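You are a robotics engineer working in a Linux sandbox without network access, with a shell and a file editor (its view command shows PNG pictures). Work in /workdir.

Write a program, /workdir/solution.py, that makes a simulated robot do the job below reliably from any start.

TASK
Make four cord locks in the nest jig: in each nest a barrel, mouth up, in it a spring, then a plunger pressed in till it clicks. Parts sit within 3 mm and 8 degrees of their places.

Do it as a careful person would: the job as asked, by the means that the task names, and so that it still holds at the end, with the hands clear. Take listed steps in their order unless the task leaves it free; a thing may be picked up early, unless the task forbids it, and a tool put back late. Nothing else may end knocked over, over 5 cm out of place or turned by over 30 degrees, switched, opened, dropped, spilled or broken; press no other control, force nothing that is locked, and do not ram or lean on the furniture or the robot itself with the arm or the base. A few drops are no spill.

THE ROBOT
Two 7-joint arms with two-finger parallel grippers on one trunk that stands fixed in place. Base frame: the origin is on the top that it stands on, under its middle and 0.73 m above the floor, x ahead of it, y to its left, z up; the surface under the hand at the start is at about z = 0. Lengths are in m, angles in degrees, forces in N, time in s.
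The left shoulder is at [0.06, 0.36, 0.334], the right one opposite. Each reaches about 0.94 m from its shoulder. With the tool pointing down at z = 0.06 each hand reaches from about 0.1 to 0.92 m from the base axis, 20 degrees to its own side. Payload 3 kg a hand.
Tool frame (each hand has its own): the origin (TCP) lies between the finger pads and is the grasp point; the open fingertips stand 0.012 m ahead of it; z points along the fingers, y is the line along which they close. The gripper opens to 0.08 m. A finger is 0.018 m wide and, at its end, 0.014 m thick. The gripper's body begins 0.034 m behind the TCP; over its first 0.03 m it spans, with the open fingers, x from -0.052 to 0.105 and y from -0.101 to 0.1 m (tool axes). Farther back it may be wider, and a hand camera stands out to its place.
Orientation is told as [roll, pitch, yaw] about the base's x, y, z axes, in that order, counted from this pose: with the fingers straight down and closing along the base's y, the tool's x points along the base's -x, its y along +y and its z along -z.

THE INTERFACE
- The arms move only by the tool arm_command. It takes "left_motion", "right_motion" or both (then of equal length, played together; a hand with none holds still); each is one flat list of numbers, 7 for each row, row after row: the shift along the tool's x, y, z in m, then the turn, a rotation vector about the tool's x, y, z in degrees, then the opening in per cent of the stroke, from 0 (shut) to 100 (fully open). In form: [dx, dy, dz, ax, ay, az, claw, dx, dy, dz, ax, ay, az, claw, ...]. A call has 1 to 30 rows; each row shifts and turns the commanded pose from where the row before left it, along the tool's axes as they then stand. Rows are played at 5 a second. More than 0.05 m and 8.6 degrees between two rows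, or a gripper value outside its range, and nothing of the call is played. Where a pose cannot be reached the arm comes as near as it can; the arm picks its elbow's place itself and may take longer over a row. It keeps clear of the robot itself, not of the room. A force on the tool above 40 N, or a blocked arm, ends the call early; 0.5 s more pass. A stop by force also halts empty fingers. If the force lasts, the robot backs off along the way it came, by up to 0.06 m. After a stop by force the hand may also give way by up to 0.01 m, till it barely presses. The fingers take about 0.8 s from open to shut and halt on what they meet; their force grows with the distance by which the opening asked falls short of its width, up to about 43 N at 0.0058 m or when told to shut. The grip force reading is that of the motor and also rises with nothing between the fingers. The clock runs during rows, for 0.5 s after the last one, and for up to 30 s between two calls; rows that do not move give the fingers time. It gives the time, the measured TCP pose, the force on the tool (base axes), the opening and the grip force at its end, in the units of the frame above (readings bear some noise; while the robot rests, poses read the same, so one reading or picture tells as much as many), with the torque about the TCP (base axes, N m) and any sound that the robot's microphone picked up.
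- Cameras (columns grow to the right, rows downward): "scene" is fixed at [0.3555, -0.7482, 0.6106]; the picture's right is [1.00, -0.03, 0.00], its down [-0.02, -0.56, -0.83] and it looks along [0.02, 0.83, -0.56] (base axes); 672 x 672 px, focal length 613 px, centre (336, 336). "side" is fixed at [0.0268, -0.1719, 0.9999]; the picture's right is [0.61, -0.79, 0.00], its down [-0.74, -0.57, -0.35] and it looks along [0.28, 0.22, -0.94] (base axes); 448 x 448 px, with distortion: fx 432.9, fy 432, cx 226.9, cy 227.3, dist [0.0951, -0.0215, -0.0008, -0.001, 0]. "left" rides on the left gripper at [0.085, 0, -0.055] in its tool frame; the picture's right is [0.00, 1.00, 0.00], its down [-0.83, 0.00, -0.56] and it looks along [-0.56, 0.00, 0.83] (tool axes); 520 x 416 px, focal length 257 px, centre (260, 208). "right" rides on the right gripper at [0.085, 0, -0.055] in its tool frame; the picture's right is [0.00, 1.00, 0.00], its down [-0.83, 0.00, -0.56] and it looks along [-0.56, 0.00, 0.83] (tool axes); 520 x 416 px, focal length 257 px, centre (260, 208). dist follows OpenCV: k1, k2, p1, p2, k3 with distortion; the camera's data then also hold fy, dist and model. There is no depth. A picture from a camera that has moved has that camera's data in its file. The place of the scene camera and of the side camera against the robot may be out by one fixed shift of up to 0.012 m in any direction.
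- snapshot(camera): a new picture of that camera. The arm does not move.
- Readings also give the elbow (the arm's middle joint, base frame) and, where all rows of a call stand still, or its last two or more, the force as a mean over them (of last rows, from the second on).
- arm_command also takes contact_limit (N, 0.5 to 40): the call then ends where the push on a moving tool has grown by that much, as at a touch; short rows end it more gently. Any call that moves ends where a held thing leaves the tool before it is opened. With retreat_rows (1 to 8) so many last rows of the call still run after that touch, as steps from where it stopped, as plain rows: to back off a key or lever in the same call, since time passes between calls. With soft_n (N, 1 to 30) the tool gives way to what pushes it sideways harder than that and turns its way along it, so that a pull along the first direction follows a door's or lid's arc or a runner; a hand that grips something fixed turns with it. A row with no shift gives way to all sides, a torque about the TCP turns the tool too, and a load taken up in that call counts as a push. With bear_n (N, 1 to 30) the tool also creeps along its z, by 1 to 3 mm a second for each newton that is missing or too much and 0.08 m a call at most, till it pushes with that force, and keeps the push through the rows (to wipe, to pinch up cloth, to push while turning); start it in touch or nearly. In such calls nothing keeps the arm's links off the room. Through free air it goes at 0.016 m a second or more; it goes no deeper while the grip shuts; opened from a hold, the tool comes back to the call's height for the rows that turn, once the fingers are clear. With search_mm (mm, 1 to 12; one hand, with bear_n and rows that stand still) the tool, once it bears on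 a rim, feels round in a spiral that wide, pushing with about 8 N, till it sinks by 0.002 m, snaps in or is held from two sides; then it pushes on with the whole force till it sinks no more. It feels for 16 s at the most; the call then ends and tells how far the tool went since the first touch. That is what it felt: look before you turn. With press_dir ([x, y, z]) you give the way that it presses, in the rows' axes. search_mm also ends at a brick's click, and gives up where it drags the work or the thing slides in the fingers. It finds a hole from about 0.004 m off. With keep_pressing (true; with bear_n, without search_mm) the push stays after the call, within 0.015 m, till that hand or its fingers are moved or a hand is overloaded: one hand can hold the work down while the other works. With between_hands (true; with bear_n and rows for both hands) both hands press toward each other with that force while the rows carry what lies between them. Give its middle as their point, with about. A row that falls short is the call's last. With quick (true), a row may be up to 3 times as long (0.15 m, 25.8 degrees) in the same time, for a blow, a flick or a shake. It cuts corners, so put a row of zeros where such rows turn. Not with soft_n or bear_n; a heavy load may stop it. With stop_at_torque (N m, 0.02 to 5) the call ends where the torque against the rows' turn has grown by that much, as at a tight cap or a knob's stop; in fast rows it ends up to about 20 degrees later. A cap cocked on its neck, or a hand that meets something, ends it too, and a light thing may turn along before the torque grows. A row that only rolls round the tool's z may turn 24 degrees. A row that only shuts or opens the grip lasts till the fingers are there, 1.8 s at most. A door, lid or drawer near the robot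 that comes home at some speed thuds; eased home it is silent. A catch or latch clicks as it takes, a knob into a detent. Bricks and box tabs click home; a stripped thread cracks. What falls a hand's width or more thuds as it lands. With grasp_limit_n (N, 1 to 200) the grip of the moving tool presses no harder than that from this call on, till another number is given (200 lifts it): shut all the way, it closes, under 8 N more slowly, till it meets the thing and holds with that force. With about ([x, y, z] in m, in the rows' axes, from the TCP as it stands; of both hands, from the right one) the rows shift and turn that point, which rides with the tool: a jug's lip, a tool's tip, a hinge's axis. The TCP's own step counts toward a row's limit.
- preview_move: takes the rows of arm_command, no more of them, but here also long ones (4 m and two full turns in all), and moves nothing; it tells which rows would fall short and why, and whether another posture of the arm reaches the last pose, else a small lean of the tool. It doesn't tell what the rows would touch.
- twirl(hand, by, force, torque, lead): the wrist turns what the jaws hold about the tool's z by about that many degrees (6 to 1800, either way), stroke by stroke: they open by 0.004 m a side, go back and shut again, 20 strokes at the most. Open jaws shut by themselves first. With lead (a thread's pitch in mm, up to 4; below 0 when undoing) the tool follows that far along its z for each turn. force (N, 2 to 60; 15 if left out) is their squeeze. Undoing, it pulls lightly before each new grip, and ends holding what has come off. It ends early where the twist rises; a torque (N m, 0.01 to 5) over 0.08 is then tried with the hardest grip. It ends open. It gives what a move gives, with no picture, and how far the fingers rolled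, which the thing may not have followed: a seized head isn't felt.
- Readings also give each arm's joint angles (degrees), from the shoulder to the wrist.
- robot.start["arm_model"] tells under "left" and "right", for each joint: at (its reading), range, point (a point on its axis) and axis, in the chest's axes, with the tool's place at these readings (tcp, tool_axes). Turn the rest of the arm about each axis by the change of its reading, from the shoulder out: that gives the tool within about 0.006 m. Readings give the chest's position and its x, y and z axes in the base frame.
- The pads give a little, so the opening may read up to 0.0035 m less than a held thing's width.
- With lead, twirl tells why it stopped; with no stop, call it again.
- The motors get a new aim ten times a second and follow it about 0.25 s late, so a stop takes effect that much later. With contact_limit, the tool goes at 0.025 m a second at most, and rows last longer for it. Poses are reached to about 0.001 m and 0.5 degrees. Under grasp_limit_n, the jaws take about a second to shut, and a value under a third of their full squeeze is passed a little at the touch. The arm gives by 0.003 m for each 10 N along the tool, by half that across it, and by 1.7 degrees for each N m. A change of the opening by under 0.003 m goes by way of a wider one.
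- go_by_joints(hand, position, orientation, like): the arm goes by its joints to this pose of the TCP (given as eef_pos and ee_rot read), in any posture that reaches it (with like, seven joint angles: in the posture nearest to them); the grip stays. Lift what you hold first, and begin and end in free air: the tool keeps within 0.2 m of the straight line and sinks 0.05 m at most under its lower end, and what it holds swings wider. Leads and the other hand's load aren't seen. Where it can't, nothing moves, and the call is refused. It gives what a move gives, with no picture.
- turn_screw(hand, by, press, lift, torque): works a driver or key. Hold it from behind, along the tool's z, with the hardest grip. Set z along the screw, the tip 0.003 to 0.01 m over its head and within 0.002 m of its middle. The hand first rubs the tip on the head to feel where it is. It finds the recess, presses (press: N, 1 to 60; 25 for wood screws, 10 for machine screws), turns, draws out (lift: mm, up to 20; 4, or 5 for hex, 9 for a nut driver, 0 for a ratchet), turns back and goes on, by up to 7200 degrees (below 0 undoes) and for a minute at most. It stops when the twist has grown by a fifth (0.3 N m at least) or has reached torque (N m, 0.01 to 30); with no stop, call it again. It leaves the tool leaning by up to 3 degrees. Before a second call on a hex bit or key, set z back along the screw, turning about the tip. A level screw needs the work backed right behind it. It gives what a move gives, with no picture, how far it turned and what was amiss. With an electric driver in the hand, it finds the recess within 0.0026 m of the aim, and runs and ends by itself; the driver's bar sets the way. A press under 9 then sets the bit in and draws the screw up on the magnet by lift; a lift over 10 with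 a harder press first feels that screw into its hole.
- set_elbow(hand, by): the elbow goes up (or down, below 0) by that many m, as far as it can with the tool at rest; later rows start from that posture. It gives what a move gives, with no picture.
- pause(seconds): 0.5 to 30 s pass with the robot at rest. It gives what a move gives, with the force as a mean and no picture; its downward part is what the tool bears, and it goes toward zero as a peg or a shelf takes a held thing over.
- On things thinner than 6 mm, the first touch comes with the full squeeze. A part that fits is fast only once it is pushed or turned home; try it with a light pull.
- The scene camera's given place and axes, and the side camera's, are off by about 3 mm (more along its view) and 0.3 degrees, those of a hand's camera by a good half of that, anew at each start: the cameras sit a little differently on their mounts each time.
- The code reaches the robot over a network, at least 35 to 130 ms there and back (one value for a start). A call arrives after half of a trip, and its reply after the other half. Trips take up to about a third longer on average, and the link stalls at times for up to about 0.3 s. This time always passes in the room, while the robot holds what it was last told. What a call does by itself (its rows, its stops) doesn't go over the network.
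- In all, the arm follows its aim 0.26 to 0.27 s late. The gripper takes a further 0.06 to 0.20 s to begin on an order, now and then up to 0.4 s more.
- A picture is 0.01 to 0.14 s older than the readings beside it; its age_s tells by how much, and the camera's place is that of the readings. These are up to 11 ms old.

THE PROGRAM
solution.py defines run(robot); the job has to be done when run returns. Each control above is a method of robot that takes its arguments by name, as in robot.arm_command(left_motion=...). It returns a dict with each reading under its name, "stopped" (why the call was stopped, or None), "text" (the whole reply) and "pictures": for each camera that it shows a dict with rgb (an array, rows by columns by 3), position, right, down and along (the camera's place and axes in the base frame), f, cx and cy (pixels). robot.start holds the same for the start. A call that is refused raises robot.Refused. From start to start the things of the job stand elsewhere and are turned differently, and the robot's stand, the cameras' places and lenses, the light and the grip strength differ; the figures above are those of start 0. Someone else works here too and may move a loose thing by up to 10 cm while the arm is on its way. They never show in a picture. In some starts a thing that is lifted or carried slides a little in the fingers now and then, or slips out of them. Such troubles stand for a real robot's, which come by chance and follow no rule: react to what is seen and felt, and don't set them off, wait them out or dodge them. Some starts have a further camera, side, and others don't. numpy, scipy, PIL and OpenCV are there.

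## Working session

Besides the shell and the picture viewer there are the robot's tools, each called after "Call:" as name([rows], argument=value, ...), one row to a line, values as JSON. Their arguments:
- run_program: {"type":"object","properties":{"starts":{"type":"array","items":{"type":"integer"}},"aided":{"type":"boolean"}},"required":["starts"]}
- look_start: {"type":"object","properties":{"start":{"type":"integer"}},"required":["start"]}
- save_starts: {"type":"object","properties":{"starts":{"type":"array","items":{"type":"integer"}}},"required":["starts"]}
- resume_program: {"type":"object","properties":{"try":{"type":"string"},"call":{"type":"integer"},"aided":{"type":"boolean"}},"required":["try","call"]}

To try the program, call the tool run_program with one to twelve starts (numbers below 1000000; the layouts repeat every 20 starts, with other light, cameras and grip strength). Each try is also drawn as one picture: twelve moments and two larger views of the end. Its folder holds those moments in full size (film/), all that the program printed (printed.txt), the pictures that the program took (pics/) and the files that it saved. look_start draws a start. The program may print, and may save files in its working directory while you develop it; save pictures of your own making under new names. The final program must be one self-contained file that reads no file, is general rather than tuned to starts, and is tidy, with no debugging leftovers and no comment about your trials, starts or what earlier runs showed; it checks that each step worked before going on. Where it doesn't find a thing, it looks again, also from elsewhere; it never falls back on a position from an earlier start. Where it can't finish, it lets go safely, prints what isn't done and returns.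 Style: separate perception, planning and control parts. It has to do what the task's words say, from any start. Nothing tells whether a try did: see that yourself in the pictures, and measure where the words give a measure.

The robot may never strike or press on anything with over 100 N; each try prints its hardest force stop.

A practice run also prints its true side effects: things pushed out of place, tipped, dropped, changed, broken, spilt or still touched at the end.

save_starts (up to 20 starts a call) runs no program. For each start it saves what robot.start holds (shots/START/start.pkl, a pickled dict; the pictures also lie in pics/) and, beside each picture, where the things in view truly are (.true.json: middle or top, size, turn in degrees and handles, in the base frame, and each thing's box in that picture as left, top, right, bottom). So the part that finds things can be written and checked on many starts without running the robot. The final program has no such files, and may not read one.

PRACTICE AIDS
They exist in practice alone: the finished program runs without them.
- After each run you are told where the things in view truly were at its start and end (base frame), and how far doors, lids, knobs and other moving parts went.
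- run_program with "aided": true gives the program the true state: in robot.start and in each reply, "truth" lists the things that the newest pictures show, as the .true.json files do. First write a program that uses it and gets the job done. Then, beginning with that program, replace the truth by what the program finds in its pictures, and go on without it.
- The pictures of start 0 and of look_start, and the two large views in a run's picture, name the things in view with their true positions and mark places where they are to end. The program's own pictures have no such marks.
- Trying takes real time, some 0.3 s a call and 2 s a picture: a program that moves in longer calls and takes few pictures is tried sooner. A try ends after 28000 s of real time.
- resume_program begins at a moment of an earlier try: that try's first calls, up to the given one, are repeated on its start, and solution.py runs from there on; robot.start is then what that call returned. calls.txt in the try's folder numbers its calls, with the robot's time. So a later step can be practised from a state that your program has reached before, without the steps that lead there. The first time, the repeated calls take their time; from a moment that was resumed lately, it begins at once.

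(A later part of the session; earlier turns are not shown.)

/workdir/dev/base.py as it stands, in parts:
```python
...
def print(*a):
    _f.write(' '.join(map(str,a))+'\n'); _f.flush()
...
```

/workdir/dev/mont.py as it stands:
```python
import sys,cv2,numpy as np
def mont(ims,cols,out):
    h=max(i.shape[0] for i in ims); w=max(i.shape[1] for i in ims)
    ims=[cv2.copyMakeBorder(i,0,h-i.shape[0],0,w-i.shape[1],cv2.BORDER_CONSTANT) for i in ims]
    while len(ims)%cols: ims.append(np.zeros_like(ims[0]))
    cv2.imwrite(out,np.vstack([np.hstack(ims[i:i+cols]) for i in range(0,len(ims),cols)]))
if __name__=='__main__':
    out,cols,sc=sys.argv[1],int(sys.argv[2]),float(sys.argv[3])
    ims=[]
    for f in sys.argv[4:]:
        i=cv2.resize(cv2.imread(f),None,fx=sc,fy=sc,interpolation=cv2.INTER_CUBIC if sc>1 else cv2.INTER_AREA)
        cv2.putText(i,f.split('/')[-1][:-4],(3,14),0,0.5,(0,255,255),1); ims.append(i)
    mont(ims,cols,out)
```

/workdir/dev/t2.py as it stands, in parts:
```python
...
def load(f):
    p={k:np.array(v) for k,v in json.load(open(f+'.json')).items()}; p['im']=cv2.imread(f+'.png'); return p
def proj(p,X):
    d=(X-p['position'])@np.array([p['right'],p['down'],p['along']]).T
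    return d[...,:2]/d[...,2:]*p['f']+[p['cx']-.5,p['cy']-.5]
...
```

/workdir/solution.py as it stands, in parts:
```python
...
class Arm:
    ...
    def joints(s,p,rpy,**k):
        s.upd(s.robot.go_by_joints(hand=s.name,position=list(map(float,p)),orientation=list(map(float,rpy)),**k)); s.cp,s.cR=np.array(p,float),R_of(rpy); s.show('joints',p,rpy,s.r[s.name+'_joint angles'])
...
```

View /workdir/v/a.png

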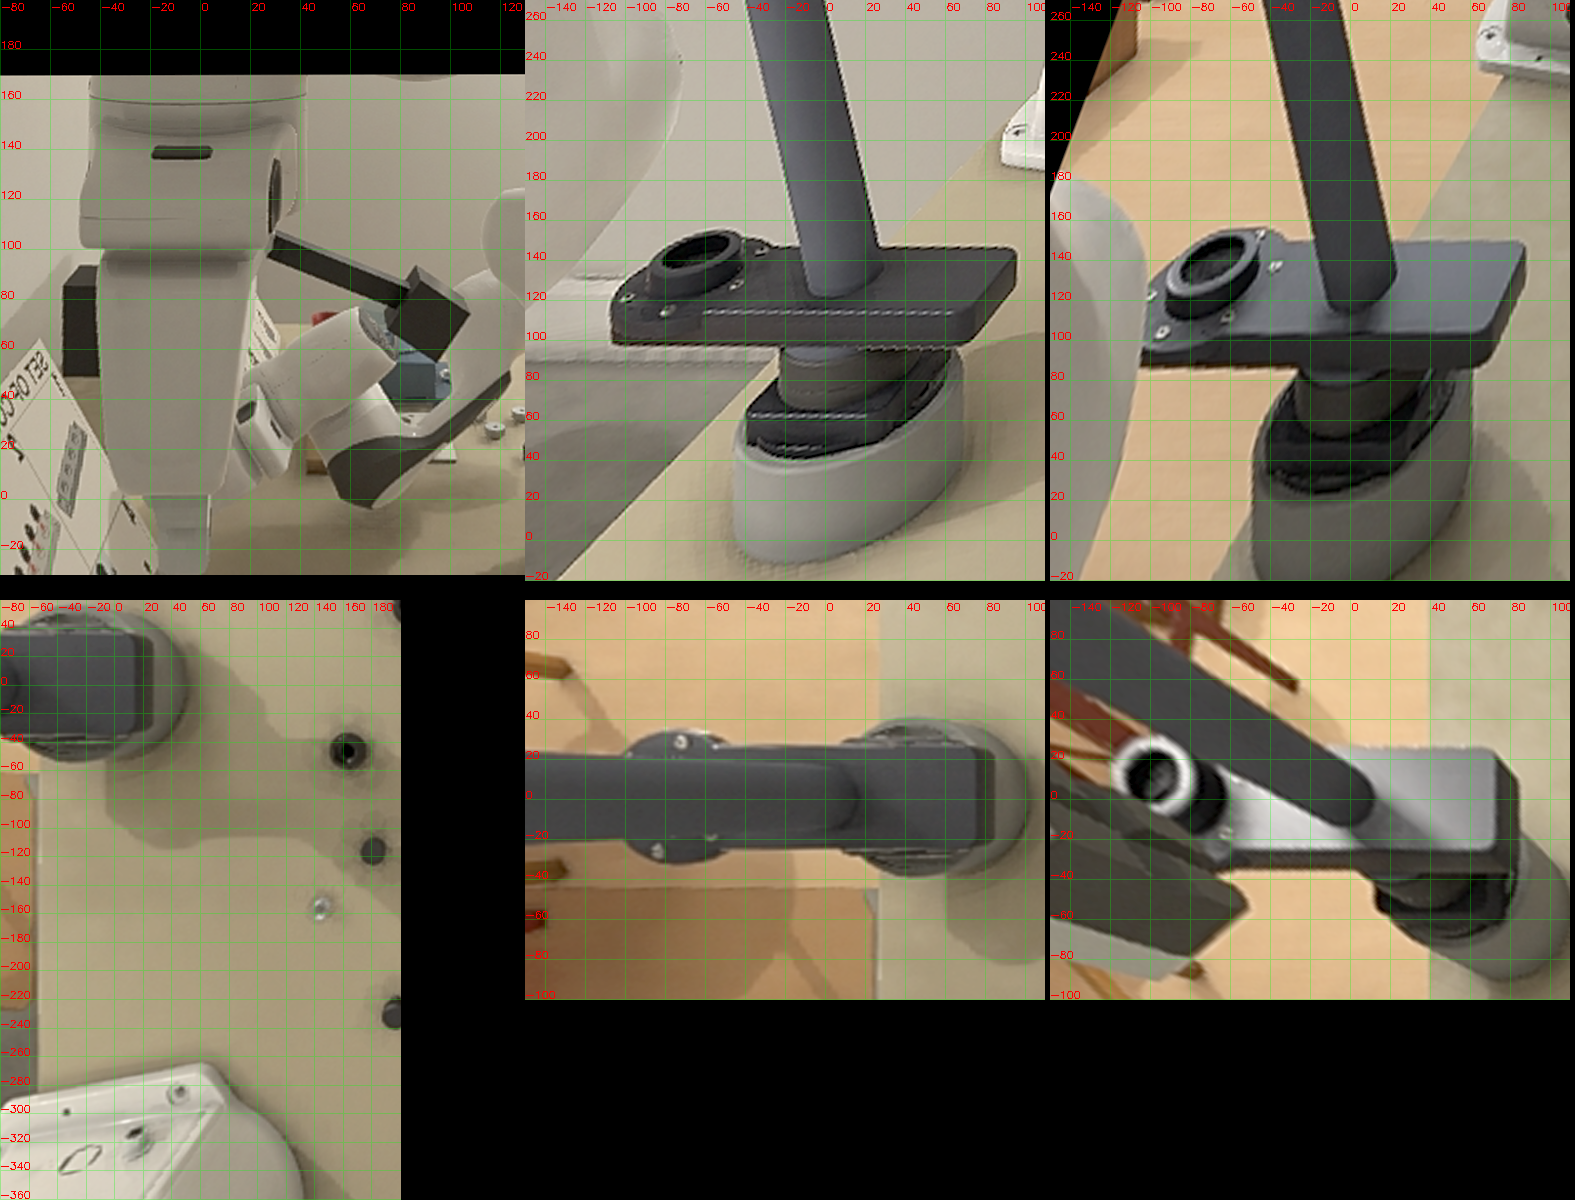

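```bash
cd /workdir; mkdir -p src; cat > src/00_head.py <<'EOF'
"""Assembles four cord locks (barrel, spring, plunger) in the nest jig.

The file has four parts: geometry, perception, planning and control.
Lengths are in m and forces in N. Angles are in degrees, except for joint angles (radians).
"""
import itertools
from dataclasses import dataclass, field, replace
from functools import cached_property

import cv2
import numpy as np
from scipy import ndimage
from scipy.optimize import least_squares
from scipy.spatial.transform import Rotation

# ======================================================================================
# Geometry
# ======================================================================================

UP = np.array([0.0, 0.0, 1.0])
TOOL_DOWN = np.diag([-1.0, 1.0, -1.0])
STROKE = 0.08
FINGER_TIP = 0.012
FINGER_HALF_WIDTH = 0.009


def unit(v):
    return v / np.linalg.norm(v, axis=-1, keepdims=True)


def angle_between(a, b):
    return np.degrees(np.arccos(np.clip(np.dot(a, b), -1.0, 1.0)))


def apart(a, b):
    """Horizontal distance between two points."""
    return np.hypot(a[0] - b[0], a[1] - b[1])


@dataclass(frozen=True, eq=False)
class Pose:
    """A frame: its origin p, and its axes as the columns of R."""
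    p: np.ndarray
    R: np.ndarray

    @staticmethod
    def from_reading(position, roll_pitch_yaw):
        turn = Rotation.from_euler("xyz", roll_pitch_yaw, degrees=True).as_matrix()
        return Pose(np.array(position, float), turn @ TOOL_DOWN)

    @staticmethod
    def leaning(position, yaw, lean):
        """A tool pose with level jaws; a positive lean raises the camera's side."""
        return Pose.from_reading(position, [0.0, lean, yaw])

    def roll_pitch_yaw(self):
        return Rotation.from_matrix(self.R @ TOOL_DOWN).as_euler("xyz", degrees=True)

    def outward(self, points):
        return np.asarray(points) @ self.R.T + self.p

    def inward(self, points):
        return (np.asarray(points) - self.p) @ self.R

    def shifted(self, by):
        return Pose(self.p + by, self.R)


def box_corners(xs, ys, zs):
    return np.array(list(itertools.product(xs, ys, zs)))


def finger_hulls(opening):
    """Corners of the convex pieces of both fingers, in the tool frame."""
    # Cross sections from the tip back: z, half width, inner face and outer face.
    sections = [(FINGER_TIP, 0.009, 0.0, 0.0142), (-0.007, 0.009, 0.0, 0.0155),
                (-0.024, 0.0105, 0.004, 0.0265), (-0.036, 0.0105, 0.004, 0.0265)]
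    cuts = [box_corners((-w, w), (inner, outer), (z,)) + [0, opening / 2, 0]
            for z, w, inner, outer in sections]
    return [np.vstack(pair) * [1, side, 1] for pair in zip(cuts, cuts[1:]) for side in (1, -1)]
EOF
cat > src/20_kin.py <<'EOF'


# ======================================================================================
# Planning
# ======================================================================================

# Balls that cover an arm when all its joints read zero: the joint that carries the ball,
# the joint from whose point it is measured, its offset and its radius.
LINK_BALLS = [
    (0, 0, (0, 0, -0.17), 0.06), (0, 0, (0, -0.01, -0.11), 0.06), (0, 0, (0, -0.045, -0.05), 0.06),
    (0, 0, (0, -0.075, 0), 0.06), (1, 1, (0, 0, 0), 0.06), (1, 1, (0, 0.075, 0), 0.06),
    (1, 1, (0, 0.045, 0.055), 0.06), (1, 1, (0, 0.01, 0.115), 0.06), (1, 1, (0, 0, 0.17), 0.06),
    (2, 2, (0, 0, -0.09), 0.06), (2, 2, (0.035, 0.03, -0.045), 0.06), (2, 3, (0, 0.058, 0), 0.058),
    (3, 3, (0, 0, 0), 0.055), (3, 3, (0, -0.058, 0), 0.058), (3, 3, (-0.045, -0.03, 0.04), 0.06),
    (3, 4, (0, 0, -0.29), 0.06), (4, 4, (0, 0, -0.225), 0.06), (4, 4, (0, 0.035, -0.18), 0.055),
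    (4, 4, (0, 0.072, -0.13), 0.042), (4, 4, (0, 0.085, -0.085), 0.04),
    (4, 4, (0, 0.085, -0.04), 0.043), (4, 4, (0, 0.078, 0), 0.055), (4, 4, (0, 0.035, 0), 0.055),
    (5, 5, (0, 0, 0), 0.052), (5, 5, (-0.045, 0, 0), 0.052), (5, 6, (0, 0, -0.035), 0.052),
    (5, 6, (0, 0, 0.0), 0.048), (5, 6, (0, 0, 0.03), 0.047), (6, 6, (0, 0, 0.06), 0.047)]
BALL_RADII = np.array([ball[3] for ball in LINK_BALLS])
FIRST_UPPER_ARM_BALL = 7
FIRST_WRIST_BALL = 20


def cross_matrix(v):
    return np.array([[0, -v[2], v[1]], [v[2], 0, -v[0]], [-v[1], v[0], 0]])


class Kinematics:
    """Forward and inverse kinematics of one arm, for many postures at once."""

    def __init__(self, model, chest):
        self.low, self.high = np.radians(model["range"]).T
        self.points = chest.outward(model["point"])
        self.axes = unit(np.array(model["axis"])) @ chest.R.T
        self.tool = Pose(chest.outward(model["tcp"]), chest.R @ np.array(model["tool_axes"]).T)
        points, axes, p, R = self.chain(-np.radians([model["at"]]))
        self.points, self.axes, self.tool = points[0], axes[0], Pose(p[0], R[0])

    def link_frames(self, q):
        R, t = np.tile(np.eye(3), (len(q), 1, 1)), np.zeros((len(q), 3))
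        turns, shifts = [], []
        for point, axis, angle in zip(self.points, self.axes, q.T[:, :, None, None]):
            K = cross_matrix(axis)
            turn = np.eye(3) + np.sin(angle) * K + (1 - np.cos(angle)) * (K @ K)
            t = t + np.einsum("nij,nj->ni", R, point - turn @ point)
            R = R @ turn
            turns.append(R)
            shifts.append(t)
        return np.stack(turns, 1), np.stack(shifts, 1)

    def chain(self, q):
        """The joints' points and axes, and the tool's position and axes."""
        R, t = self.link_frames(q)
        points = np.einsum("nkij,kj->nki", R, self.points) + t
        axes = np.einsum("nkij,kj->nki", R, self.axes)
        return points, axes, R[:, -1] @ self.tool.p + t[:, -1], R[:, -1] @ self.tool.R

    def balls(self, q):
        R, t = self.link_frames(q)
        links = [ball[0] for ball in LINK_BALLS]
        centres = np.array([self.points[joint] + offset for _, joint, offset, _ in LINK_BALLS])
        return np.einsum("nkij,kj->nki", R[:, links], centres) + t[:, links]

    def strain(self, q):
        """Cost of a posture, and its gradient: low with the elbow up and no joint near its end."""
        zone = np.radians(25)
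        near_end = (np.maximum(q - self.high + zone, 0) - np.maximum(self.low + zone - q, 0)) / zone
        weights = np.array([0.0, 0.0, 0.5, 0.0, 0.05, 0.0, 0.0])
        cost = (2 * near_end ** 2 + weights * q ** 2).sum(-1)
        return cost, 4 * near_end / zone + 2 * weights * q

    def solve(self, poses, seeds, relax=True):
        """Postures that reach the poses, and whether each does.

        With relax, the spare joint is used to ease the posture; without, it stays near its seed.
        """
        aim_p, aim_R = np.array([a.p for a in poses]), np.array([a.R for a in poses])
        q = np.array(np.broadcast_to(seeds, (len(poses), 7)))
        spare = np.radians(4)
        rounds = 50 if relax else 10
        for left in range(rounds, -1, -1):
            points, axes, p, R = self.chain(q)
            twist = Rotation.from_matrix(aim_R @ R.transpose(0, 2, 1)).as_rotvec()
            error = np.hstack([aim_p - p, 0.25 * twist])
            if not left:
                return q, np.linalg.norm(error, axis=1) < 0.001
            Jt = np.concatenate([np.cross(axes, p[:, None] - points), 0.25 * axes], 2)
            J = Jt.transpose(0, 2, 1)
            ease = np.clip(-0.1 * self.strain(q)[1], -0.1, 0.1) * (relax and left > 6)
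            rest = error[..., None] - J @ ease[..., None]
            step = ease + (Jt @ np.linalg.solve(J @ Jt + 1e-4 * np.eye(6), rest))[..., 0]
            step /= np.maximum(1, np.abs(step).max(1, keepdims=True) / 0.35)
            q = np.clip(q + step, self.low + spare, self.high - spare)

    def natural(self, poses):
        """Elbow-up postures that reach the poses, and whether each does."""
        seeds = np.tile(np.radians([0.0, 10, 0, 120, 0, 50, 0]), (len(poses), 1))
        sense = self.axes[0, 2]
        for seed, pose in zip(seeds, poses):
            wrist = pose.outward([0, 0, -0.2]) - self.points[0]
            bearing = np.arctan2(wrist[1], wrist[0])
            yaw = np.arctan2(-pose.R[0, 1], pose.R[1, 1])
            middle = (self.low[6] + self.high[6]) / 2
            seed[0] = sense * bearing
            seed[6] = (sense * (bearing - yaw) - middle + np.pi) % (2 * np.pi) - np.pi + middle
        return self.solve(poses, seeds)
EOF
cat > dev/t3.py <<'EOF'
import pickle,sys,time
sys.path.insert(0,'dev'); from mont import mont; from t2 import proj,load
exec(open('src/00_head.py').read()+open('src/20_kin.py').read())
ims=[]
for s,c in ((12,'scene'),(11,'scene'),(0,'scene'),(17,'scene')):
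    d=pickle.load(open(f'shots/{s}/start.pkl','rb')); p=d['pictures'][c]; im=p['rgb'][...,::-1].copy()
    for h in ('left','right'):
        K=Kinematics(d['arm_model'][h],Pose(np.array(d['chest position']),np.array(d['chest axes']).T))
        q=np.radians([d[h+'_joint angles']])
        if s==12: print(K.points.round(4),K.axes.round(3),K.tool); print(K.chain(q)[2],d[h+'_eef_pos'])
        m=np.zeros(im.shape[:2],np.uint8)
        S=unit(np.random.randn(400,3))
        for b,r in zip(K.balls(q)[0],BALL_RADII):
            if (b-p['position'])@p['along']>r+.02: cv2.fillConvexPoly(m,cv2.convexHull(proj(p,b+r*S).astype(np.int32)),1)
        cv2.drawContours(im,cv2.findContours(m,cv2.RETR_LIST,1)[0],-1,(0,255,0) if h=='left' else (0,0,255),1)
    ims.append(im)
for n,w in ((9,0),(47,.0359)):
    im=cv2.imread('runs/004_start0/pics/%03d_right.png'%n)
    p=dict(position=np.array([.085,0,-.055]),right=[0,1,0],down=[-.8274,0,-.5616],along=[-.5616,0,.8274],f=256.8,cx=260,cy=208)
    for H in finger_hulls(w): cv2.polylines(im,[cv2.convexHull(proj(p,H).round().astype(np.int32))],True,(0,255,0))
    ims.append(cv2.resize(im[200:,150:370],None,fx=3,fy=3))
mont(ims,3,'v/a.png')
t=time.time(); P=[Pose.leaning([.3,0,.05],y,0) for y in range(-180,180,30)]
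q,ok=K.natural(P); print(time.time()-t); print(np.c_[np.arange(-180,180,30),np.degrees(q).round(),ok,K.strain(q)[0].round(1)].astype(str))
EOF
python3 dev/t3.py
```

```text
[[ 0.06    0.3601  0.334 ]
 [ 0.06    0.3601  0.334 ]
 [ 0.0599  0.3601  0.65  ]
 [ 0.1425  0.3601  0.6501]
 [ 0.0599  0.3601  1.0341]
 [ 0.0599  0.3601  1.0341]
 [-0.028   0.3601  1.1411]] [[ 0.  0. -1.]
 [ 0.  1.  0.]
 [ 0.  0. -1.]
 [ 0.  1.  0.]
 [ 0.  0. -1.]
 [ 0.  1.  0.]
 [ 0.  0. -1.]] Pose(p=array([-0.02804435,  0.36007816,  1.24109105]), R=array([[ 9.99999991e-01,  1.82661491e-04, -7.47679340e-05],
       [-1.82663306e-04,  9.99999988e-01, -2.42748921e-05],
       [ 7.47634990e-05,  2.42785490e-05,  1.00000000e+00]]))
[[0.49894235 0.25422433 0.28118413]] [0.4989, 0.2538, 0.2815]
[[ 0.06   -0.3599  0.334 ]
 [ 0.06   -0.3599  0.334 ]
 [ 0.06   -0.3598  0.65  ]
 [ 0.1424 -0.3599  0.65  ]
 [ 0.0598 -0.3599  1.034 ]
 [ 0.0598 -0.3599  1.034 ]
 [-0.0281 -0.3599  1.141 ]] [[ 0.  0.  1.]
 [-0.  1.  0.]
 [-0. -0.  1.]
 [ 0.  1.  0.]
 [-0. -0.  1.]
 [ 0.  1.  0.]
 [-0. -0.  1.]] Pose(p=array([-0.02814002, -0.35993715,  1.24102725]), R=array([[ 1.00000000e+00,  3.27752501e-05, -1.26133353e-05],
       [-3.27854389e-05,  1.00000000e+00, -1.49734452e-05],
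       [ 1.26128444e-05,  1.49738585e-05,  1.00000001e+00]]))
[[ 0.61923603 -0.2142317   0.26385498]] [0.6194, -0.2146, 0.2643]
0.020872831344604492
[['-180.0' '56.0' '17.0' '-0.0' '149.0' '0.0' '14.0' '-124.0' '1.0' '0.0']
 ['-150.0' '56.0' '17.0' '-0.0' '149.0' '0.0' '14.0' '-154.0' '1.0' '0.0']
 ['-120.0' '56.0' '17.0' '-0.0' '149.0' '0.0' '14.0' '-184.0' '1.0' '0.0']
 ['-90.0' '20.0' '21.0' '29.0' '147.0' '-36.0' '18.0' '-188.0' '1.0'
  '0.2']
 ['-60.0' '85.0' '20.0' '-23.0' '148.0' '29.0' '16.0' '96.0' '1.0' '0.1']
 ['-30.0' '56.0' '17.0' '-0.0' '149.0' '0.0' '14.0' '86.0' '1.0' '0.0']
 ['0.0' '56.0' '17.0' '-0.0' '149.0' '0.0' '14.0' '56.0' '1.0' '0.0']
 ['30.0' '56.0' '17.0' '-0.0' '149.0' '0.0' '14.0' '26.0' '1.0' '0.0']
 ['60.0' '56.0' '17.0' '-0.0' '149.0' '0.0' '14.0' '-4.0' '1.0' '0.0']
 ['90.0' '56.0' '17.0' '-0.0' '149.0' '0.0' '14.0' '-34.0' '1.0' '0.0']
 ['120.0' '56.0' '17.0' '-0.0' '149.0' '0.0' '14.0' '-64.0' '1.0' '0.0']
 ['150.0' '56.0' '17.0' '-0.0' '149.0' '0.0' '14.0' '-94.0' '1.0' '0.0']]
```

View /workdir/v/a.png

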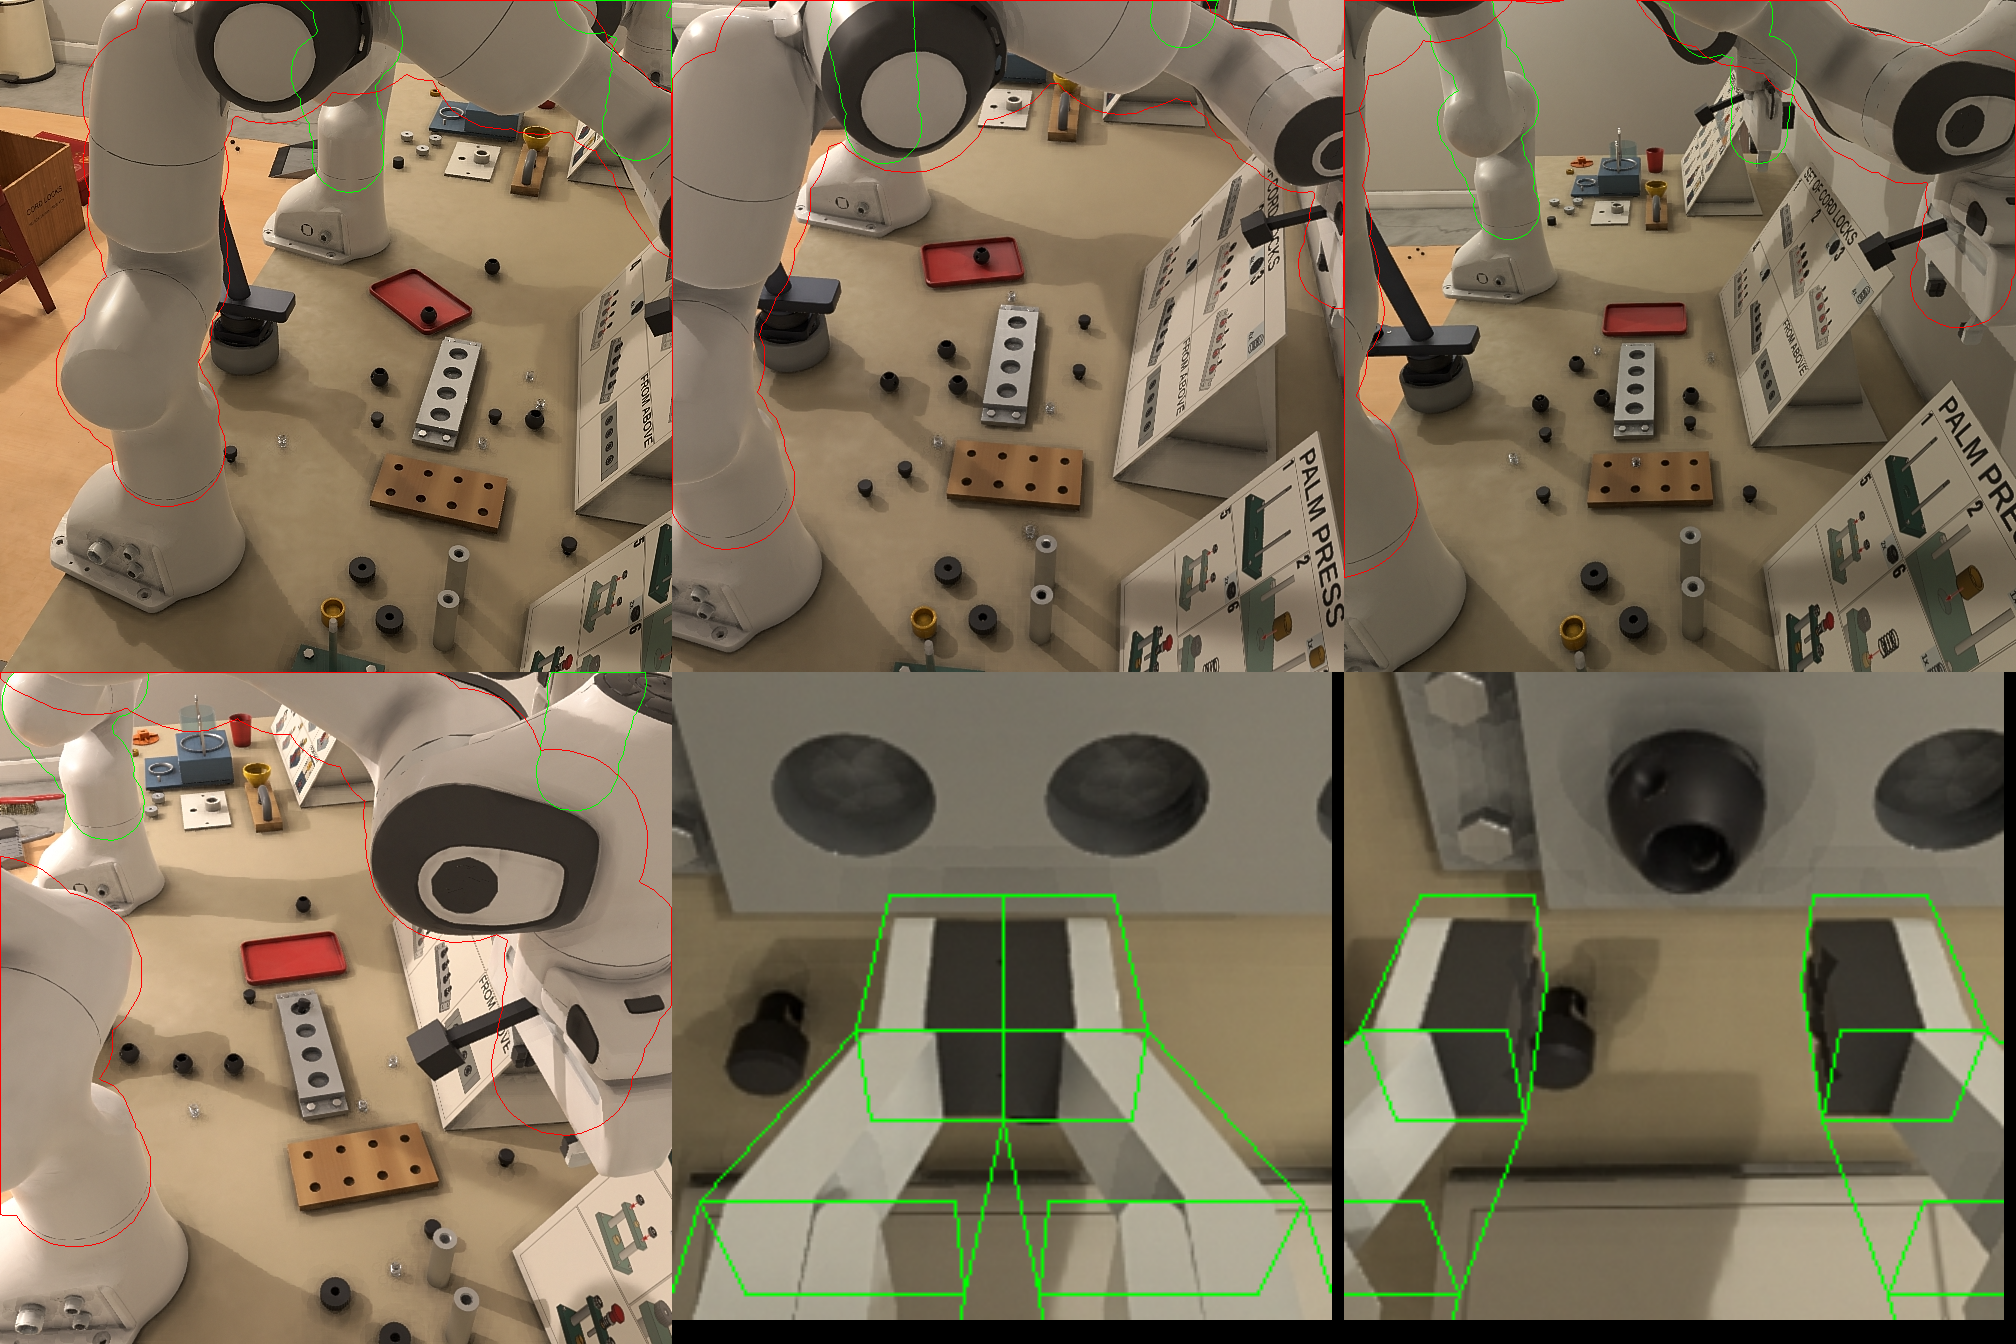

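```bash
cd /workdir; python3 - <<'EOF'
s=open('src/20_kin.py').read()
s=s.replace("""(5, 6, (0, 0, -0.035), 0.052),
    (5, 6, (0, 0, 0.0), 0.048), (5, 6, (0, 0, 0.03), 0.047), (6, 6, (0, 0, 0.06), 0.047)]""","""(5, 6, (0, 0, -0.145), 0.055),
    (5, 6, (0, 0, -0.107), 0.048), (5, 6, (0, 0, -0.075), 0.047), (6, 6, (0, 0, -0.045), 0.047)]""")
open('src/20_kin.py','w').write(s)
EOF
cat > src/30_arm.py <<'EOF'


# ======================================================================================
# Control
# ======================================================================================

class Setback(Exception):
    """A step did not work out; the job goes on from a fresh look."""


class Arm:
    """One arm with its gripper and camera: sends the commands and keeps the readings."""

    def __init__(self, robot, side):
        self.robot, self.side = robot, side
        self.sounds = ""
        self._read(robot.start)
        self.aim = self.pose
        self.opening = min(self.width, STROKE)

    def _read(self, reply):
        side = self.side
        self.pose = Pose.from_reading(reply[f"{side}_eef_pos"], reply[f"{side}_ee_rot"])
        self.posture = np.radians(reply[f"{side}_joint angles"])
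        self.width = reply[f"{side}_gripper_width"]
        self.force = np.array(reply[f"{side}_wrist_force"])
        self.sounds += "".join(x for x in reply["text"].splitlines() if x.startswith("heard"))

    def _play(self, rows, **options):
        claw = 100 * self.opening / STROKE
        motion = [float(x) for row in rows for x in (*row, claw)]
        try:
            reply = self.robot.arm_command(**{f"{self.side}_motion": motion}, **options)
        except self.robot.Refused as refusal:
            raise Setback(f"a move was refused: {refusal}") from None
        self._read(reply)
        return reply

    def swing(self, pose, posture):
        """Goes to a pose by the joints."""
        try:
            reply = self.robot.go_by_joints(
                hand=self.side, position=pose.p.tolist(),
                orientation=pose.roll_pitch_yaw().tolist(), like=np.degrees(posture).tolist())
        except self.robot.Refused as refusal:
            raise Setback(f"a move was refused: {refusal}") from None
        self._read(reply)
        self.aim = self.pose if reply["stopped"] else pose
        if reply["stopped"]:
            raise Setback(reply["stopped"])

    def slide(self, pose, step=0.02, touch=None):
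        """Goes to a pose in a straight line; tells whether a touch of that force ended the move."""
        start, shift = self.aim, pose.p - self.aim.p
        turn = Rotation.from_matrix(start.R.T @ pose.R).as_rotvec()
        count = max(np.linalg.norm(shift) / step, np.degrees(np.linalg.norm(turn)) / 8)
        count = int(np.clip(np.ceil(count), 1, 30))
        axes = [start.R @ Rotation.from_rotvec(turn * i / count).as_matrix() for i in range(count)]
        rows = [[*(shift @ R / count), *np.degrees(turn / count)] for R in axes]
        reply = self._play(rows, **({"contact_limit": touch} if touch else {}))
        if touch and "as much as was asked" in (reply["stopped"] or ""):
            done = (self.pose.p - start.p) @ shift / max(shift @ shift, 1e-12)
            self.aim = Pose(start.p + np.clip(done, 0, 1) * shift, pose.R)
            return True
        if reply["stopped"] or "out of reach" in reply["text"]:
            self.aim = self.pose
            raise Setback(reply["stopped"] or "a pose was out of reach")
        self.aim = pose
        return False

    def settle(self, pose, tolerance=0.0004):
        """Nudges the tool until it reads the given position."""
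        for _ in range(5):
            miss = pose.p - self.pose.p
            if np.linalg.norm(miss * [1, 1, 0.6]) < tolerance:
                break
            self.slide(self.aim.shifted(0.85 * miss))

    def grip(self, opening, squeeze=None):
        self.opening = opening
        self._play([np.zeros(6)], **({"grasp_limit_n": squeeze} if squeeze else {}))

    def picture(self):
        return self.robot.snapshot(camera=self.side)["pictures"][self.side]
EOF
cat > dev/spy.py <<'EOF'


# ---- development wrapper ----
import pickle as _pk, time as _tm
_out = open('out.txt', 'w')
def print(*a):
    _out.write(' '.join(map(str, a)) + '\n'); _out.flush()
class _Spy:
    def __init__(s, robot):
        s._r = robot; s.Refused = robot.Refused; s.start = robot.start; s.n = 0; s.last = robot.start
        s.f = open('shots.pkl', 'wb'); s.truth = robot.start.get('truth'); s.k = 0
        _pk.dump({k: v for k, v in robot.start.items() if k != 'pictures'}, open('start.pkl', 'wb'))
    def __getattr__(s, name):
        def call(**k):
            try:
                r = getattr(s._r, name)(**k)
            except s.Refused as e:
                print('   .', name, 'REFUSED', str(e)[:200], {a: np.round(b, 3).tolist() for a, b in k.items() if a in ('position', 'orientation', 'like')}); raise
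            s.n += 1
            if name == 'snapshot':
                c = k['camera']; s.truth = r.get('truth')
                p = dict(r['pictures'][c]); p['rgb'] = cv2.imencode('.png', p['rgb'])[1]
                _pk.dump(dict(n=s.n, side=c, pic=p, truth=r.get('truth'), last={a: b for a, b in s.last.items() if a.startswith(('left_', 'right_'))}), s.f); s.f.flush()
                print('   .', s.n, 'shot', s.k, c); s.k += 1
            elif 'time' in r:
                s.last = r
                h = k.get('hand') or ('left' if 'left_motion' in k else 'right')
                m = np.reshape(k.get(h + '_motion', [0] * 7), (-1, 7))
                extra = [l[:150] for l in r['text'].split('\n') if not l.startswith(('time', 'left_', 'right_', 'chest', 'left joints', 'right joints'))]
                what = 'J %s' % np.round(np.array(r[h + '_joint angles']) - k['like']).astype(int) if name == 'go_by_joints' else '%d x %s' % (len(m), (m[:, :3].sum(0) * 1000).round(1))
                print('   .', s.n, 't%.0f' % r['time'], h[0], what, {a: b for a, b in k.items() if a in ('contact_limit', 'grasp_limit_n', 'bear_n', 'search_mm')} or '', '->', np.round(np.array(r[h + '_eef_pos']) * 1000, 1).tolist(), r[h + '_ee_rot'], 'F', r[h + '_wrist_force'], 'w', round(r[h + '_gripper_width'] * 1000, 1), extra or '')
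            return r
        return call
_run = run
def run(robot):
    np.set_printoptions(suppress=True, precision=4, linewidth=200)
    t = _tm.time(); c = _tm.process_time()
    try:
        _run(_Spy(robot))
    except Exception:
        import traceback; print(traceback.format_exc()); raise
    print('real', round(_tm.time() - t), 'cpu', round(_tm.process_time() - c))
EOF
cat > dev/exp.py <<'EOF'

def run(robot):
    d=robot.start
    chest=Pose(np.array(d['chest position']),np.array(d['chest axes']).T)
    A={h:Arm(robot,h) for h in ('left','right')}; K={h:Kinematics(d['arm_model'][h],chest) for h in A}
    def to(h,p,y,l):
        P=Pose.leaning(p,y,l); q,ok=K[h].natural([P])
        try:
            A[h].swing(P,q[0]); A[h].picture()
        except Setback as e: print('setback',e)
    for h,s in (('left',1),('right',-1)):
        A[h].picture()
        A[h].slide(A[h].aim.shifted([0,0,max(0,.33-A[h].aim.p[2])]))
        A[h].slide(Pose.leaning([.42,s*.52,.36],0,0),step=.045)
    T={t['name']:t for t in d['truth']}
    for h,s in (('right',-1),('left',1)):
        for x,y,z,yaw,l in ((.52,.34,.32,180,34),(.52,.12,.32,180,34),(.42,.1,.29,0,34),(.42,.33,.29,0,34),(.26,.16,.22,0,34),(.28,.02,.22,0,34)):
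            to(h,[x,s*y,z],yaw,l)
            T.update({t['name']:t for t in robot.truth})
        J=np.array(T['spring and plunger holder']['centre'])+[-.025,.195,-.006]
        print('J',J)
        for dx,dy,z,yaw,l in ((0,0,.14,0,20),(0.01,0,.07,0,20),(0,0,.08,60,20),(0,0,.08,-50,20),(0.02,0.045,.06,0,0),(0.02,-0.045,.06,0,0),(0,0,.08,-s*120,10),(0,0,.08,180,34),(0,0,.2,180,34)):
            to(h,J+[dx,dy,z],yaw if abs(yaw)>100 else -s*yaw,l)
        to(h,[.42,s*.52,.36],0,0)
EOF
cat src/00_head.py src/20_kin.py src/30_arm.py dev/exp.py dev/spy.py > solution.py
```

```text
(no output)
```

Call:
run_program(starts=[2], aided=true)

```text
start 2: the program ran to its end; ended at 84 s after 70 calls; force stops 0; side effects: none; picture: runs/006_start2/film.png
truly, at the start (base frame, m): big ball barrel middle [0.405, -0.028, 0.012], turned -136.0 degrees; big ball barrel middle [0.176, 0.15, 0.012], turned 128.0 degrees; short steel spring middle [0.22, -0.236, 0.003], turned 152.0 degrees; big ball barrel middle [0.235, 0.052, 0.012], turned -145.0 degrees; short steel spring middle [0.188, 0.041, 0.003], turned 91.0 degrees; big ball barrel middle [0.412, 0.101, 0.012], turned -135.0 degrees; short steel spring middle [0.254, -0.068, 0.003], turned -120.0 degrees; big plunger middle [0.407, 0.042, 0.01], turned 105.0 degrees; big plunger middle [0.555, -0.163, 0.01], turned 9.0 degrees; big plunger middle [0.168, -0.126, 0.01], turned -172.0 degrees; big plunger middle [0.424, -0.241, 0.01], turned 48.0 degrees; set of cord locks leaflet middle [0.547, 0.102, 0.133], turned -89.0 degrees; spacer sleeve middle [0.375, -0.29, 0.038], turned 90.0 degrees; spacer sleeve middle [0.375, -0.35, 0.038], turned 90.0 degrees; black thumb nut middle [0.315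, -0.345, 0.008], turned 90.0 degrees; palm press leaflet middle [0.554, -0.49, 0.133], turned -90.0 degrees
truly, at the end (base frame, m): big ball barrel middle [0.405, -0.028, 0.012], turned -136.0 degrees; big ball barrel middle [0.176, 0.15, 0.012], turned 128.0 degrees; short steel spring middle [0.22, -0.236, 0.003], turned 152.0 degrees; big ball barrel middle [0.235, 0.052, 0.012], turned -145.0 degrees; short steel spring middle [0.188, 0.041, 0.003], turned 91.0 degrees; big ball barrel middle [0.412, 0.101, 0.012], turned -135.0 degrees; short steel spring middle [0.254, -0.068, 0.003], turned -120.0 degrees; big plunger middle [0.407, 0.042, 0.01], turned 105.0 degrees; big plunger middle [0.555, -0.163, 0.01], turned 9.0 degrees; big plunger middle [0.168, -0.126, 0.01], turned -172.0 degrees; big plunger middle [0.424, -0.241, 0.01], turned 48.0 degrees; palm press leaflet middle [0.554, -0.49, 0.133], turned -90.0 degrees; steel ram middle [0.38, -0.705, 0.057], turned 90.0 degrees; spacer sleeve middle [0.375, -0.35, 0.038], turned 90.0 degrees; green press bridge middle [0.315, -0.63, 0.012], turned 0.0 degrees; ram holder middle [0.38, -0.705, 0.019], turned -90.0 degrees
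truly, parts that move: short steel spring coils slides from 0 (shut) to 7 (open) mm: 0 at the start, 0 to 0 on the way, 0 at the end
```

```bash
cd /workdir; D=$(ls -d runs/* | tail -1); grep -v shot $D/out.txt | cut -c1-200 | sed 's/F \[.*w 80.[0-9]//; s/F \[.*w 79.[0-9]//' | tail -20; python3 dev/mont.py v/a.png 4 0.9 $(ls $D/pics/*right.png | grep -v 000_ | head -16); df -h . | tail -1; du -sh $D
```

```text
   . 35 t42 r J [-1  0  1  0  0  0  0]  -> [305.0, 49.7, 199.5] [0.1, 34.0, 180.0]  
   . 37 t45 r J [ 1  0 -1  0  0  0  0]  -> [419.7, -520.0, 360.2] [0.2, 0.0, 0.1]  
   . 39 t51 l J [ 2  0 -3  0 -5  1  4]  -> [520.2, 339.7, 319.7] [0.0, 33.8, -179.7]  
   . 41 t53 l J [0 0 0 0 0 0 0]  -> [520.1, 120.0, 320.2] [-0.2, 33.9, -179.9]  
   . 43 t57 l J [-7  0  7  0  0  0  1]  -> [420.2, 99.7, 289.9] [0.1, 33.8, 0.2]  
   . 45 t59 l J [ 5  0 -5  0  0  0  1]  -> [419.8, 330.4, 290.0] [0.0, 33.9, 0.2]  
   . 47 t61 l J [-1  0  1  0  0  0  0]  -> [259.5, 159.8, 220.0] [0.2, 33.9, 0.1]  
   . 49 t62 l J [-9  0  9  0  0  0  0]  -> [279.7, 19.4, 220.0] [0.3, 34.0, 0.1]  
J [0.305 0.05  0.   ]
   . 51 t64 l J [-9  0  9  0  0  0  0]  -> [305.2, 49.9, 139.9] [-0.1, 20.3, 0.1]  
   . 53 t65 l J [-1  0  1  0  0  0  0]  -> [314.8, 49.7, 70.2] [0.0, 20.2, 0.1]  
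   . 55 t67 l J [-2  0  2  0 -1  0  0]  -> [304.8, 49.7, 80.1] [0.0, 20.2, -60.4]  
   . 57 t69 l J [-5  0  5  0 -1 -1  1]  -> [305.0, 49.8, 79.9] [0.0, 20.1, 50.3]  
   . 59 t71 l J [0 0 0 0 0 0 0]  -> [324.7, 94.9, 60.5] [0.1, 0.1, 0.0]  
   . 61 t73 l J [-1  0  1  0 -1  0  1]  -> [324.8, 5.1, 59.5] [0.3, 0.1, 0.1]  
   . 63 t76 l J [-6  0  6  0 -2  0  1]  -> [304.5, 50.1, 80.2] [0.0, 10.0, -120.2]  
   . 65 t79 l J [-2  0  2  0  0  0  0]  -> [305.5, 49.7, 80.1] [0.0, 33.9, 180.0]  
   . 67 t80 l J [-1  0  1  0  0  0  0]  -> [304.6, 50.2, 199.6] [-0.1, 34.1, -180.0]  
   . 69 t84 l J [ 1  0 -1  0  0  0  0]  -> [419.7, 520.3, 360.3] [-0.1, -0.1, 0.0]  
real 42 cpu 1
/dev/vda        252G  1.6G   80G   2% /
21M	runs/006_start2
```

View /workdir/v/a.png

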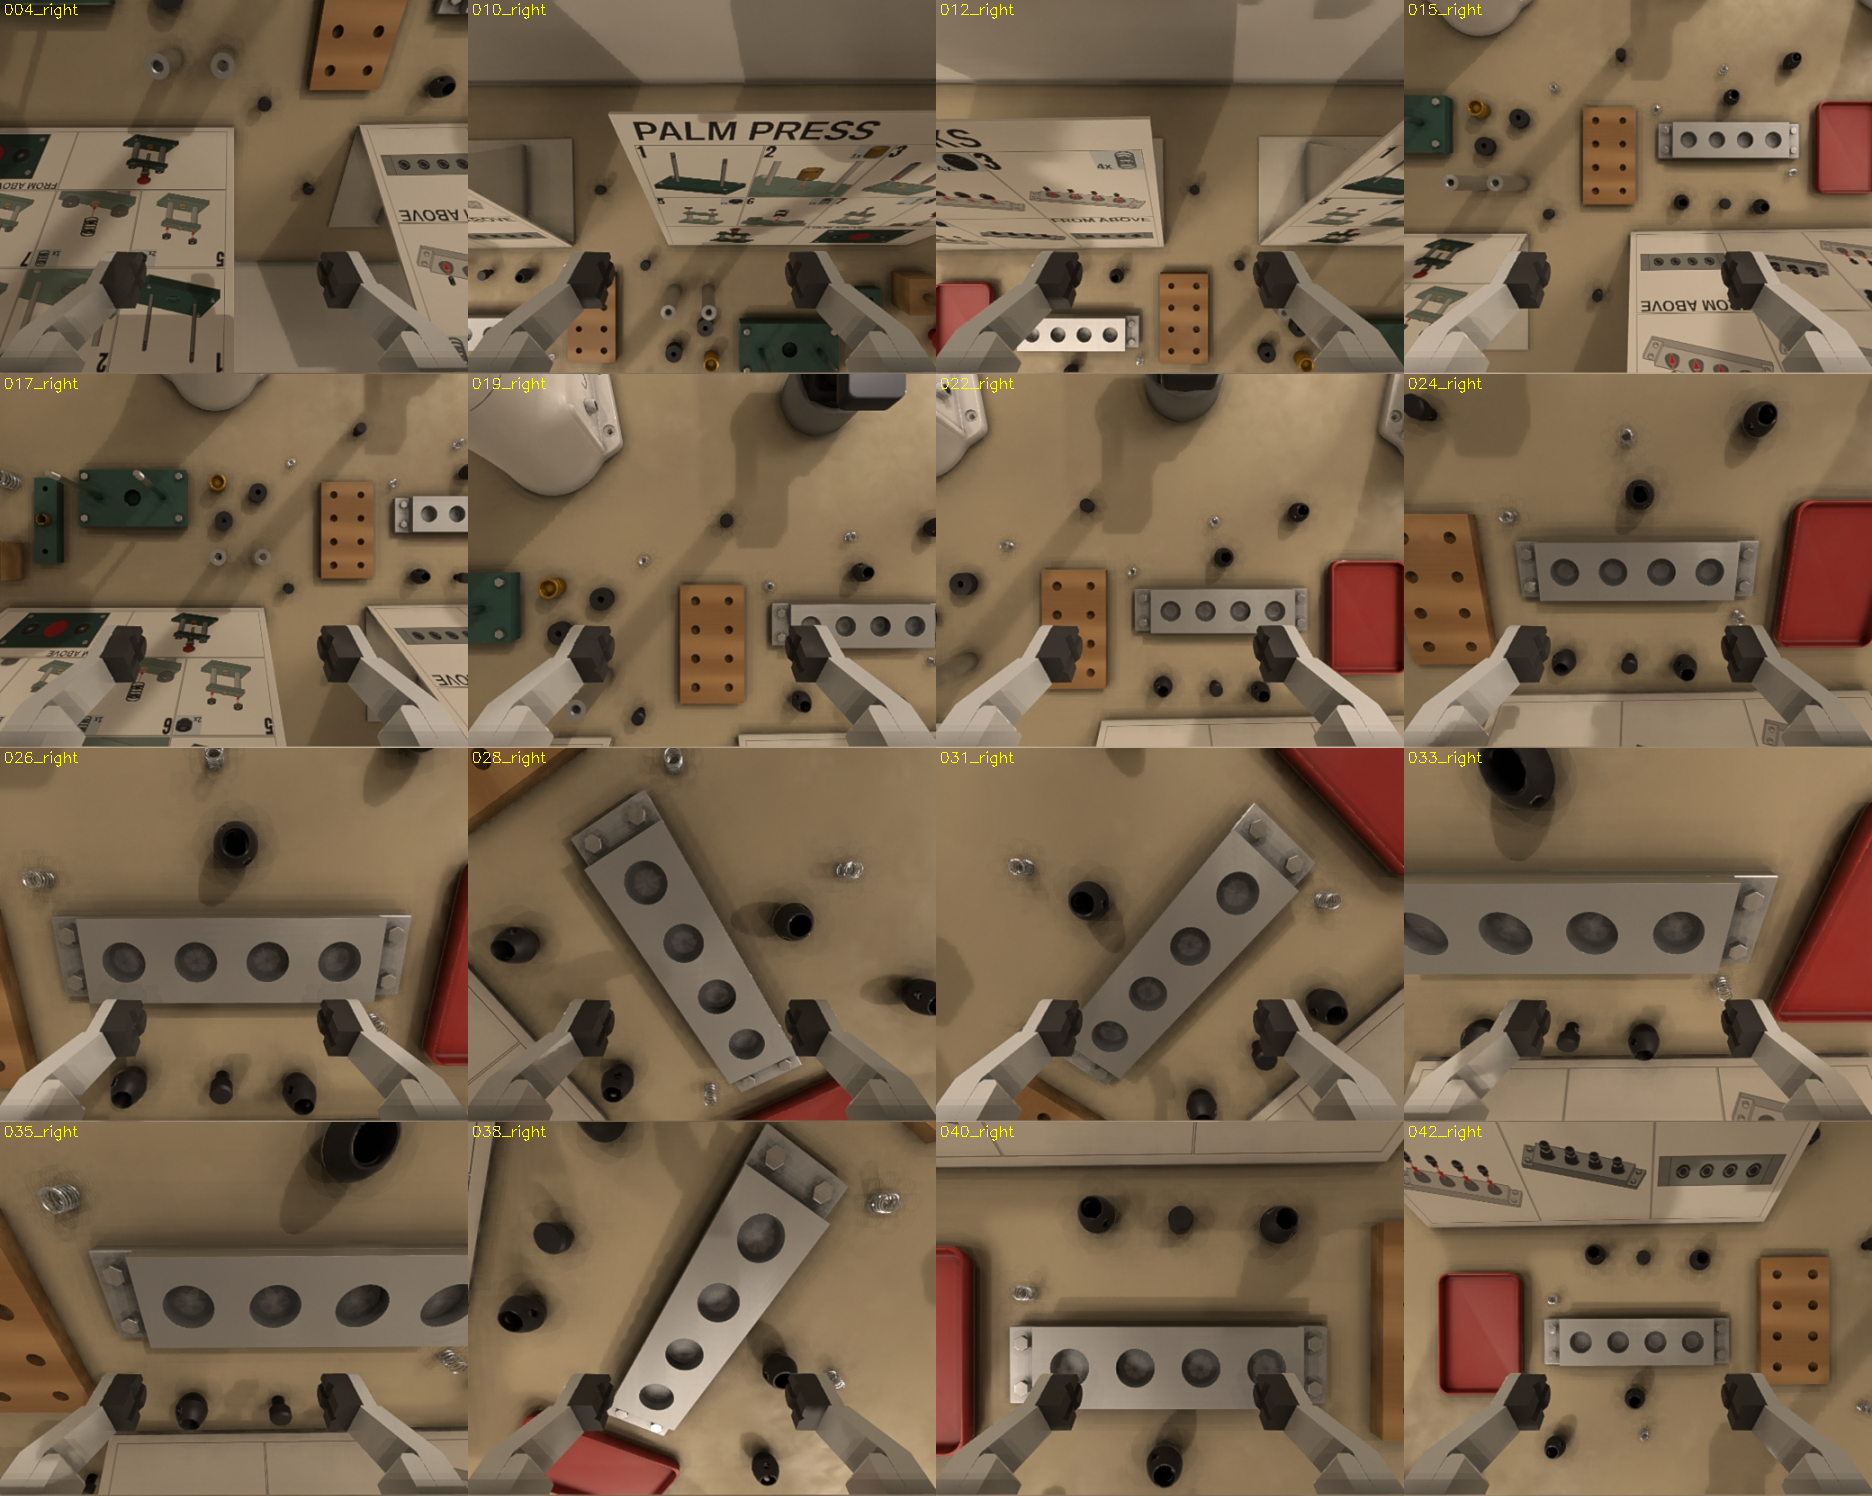

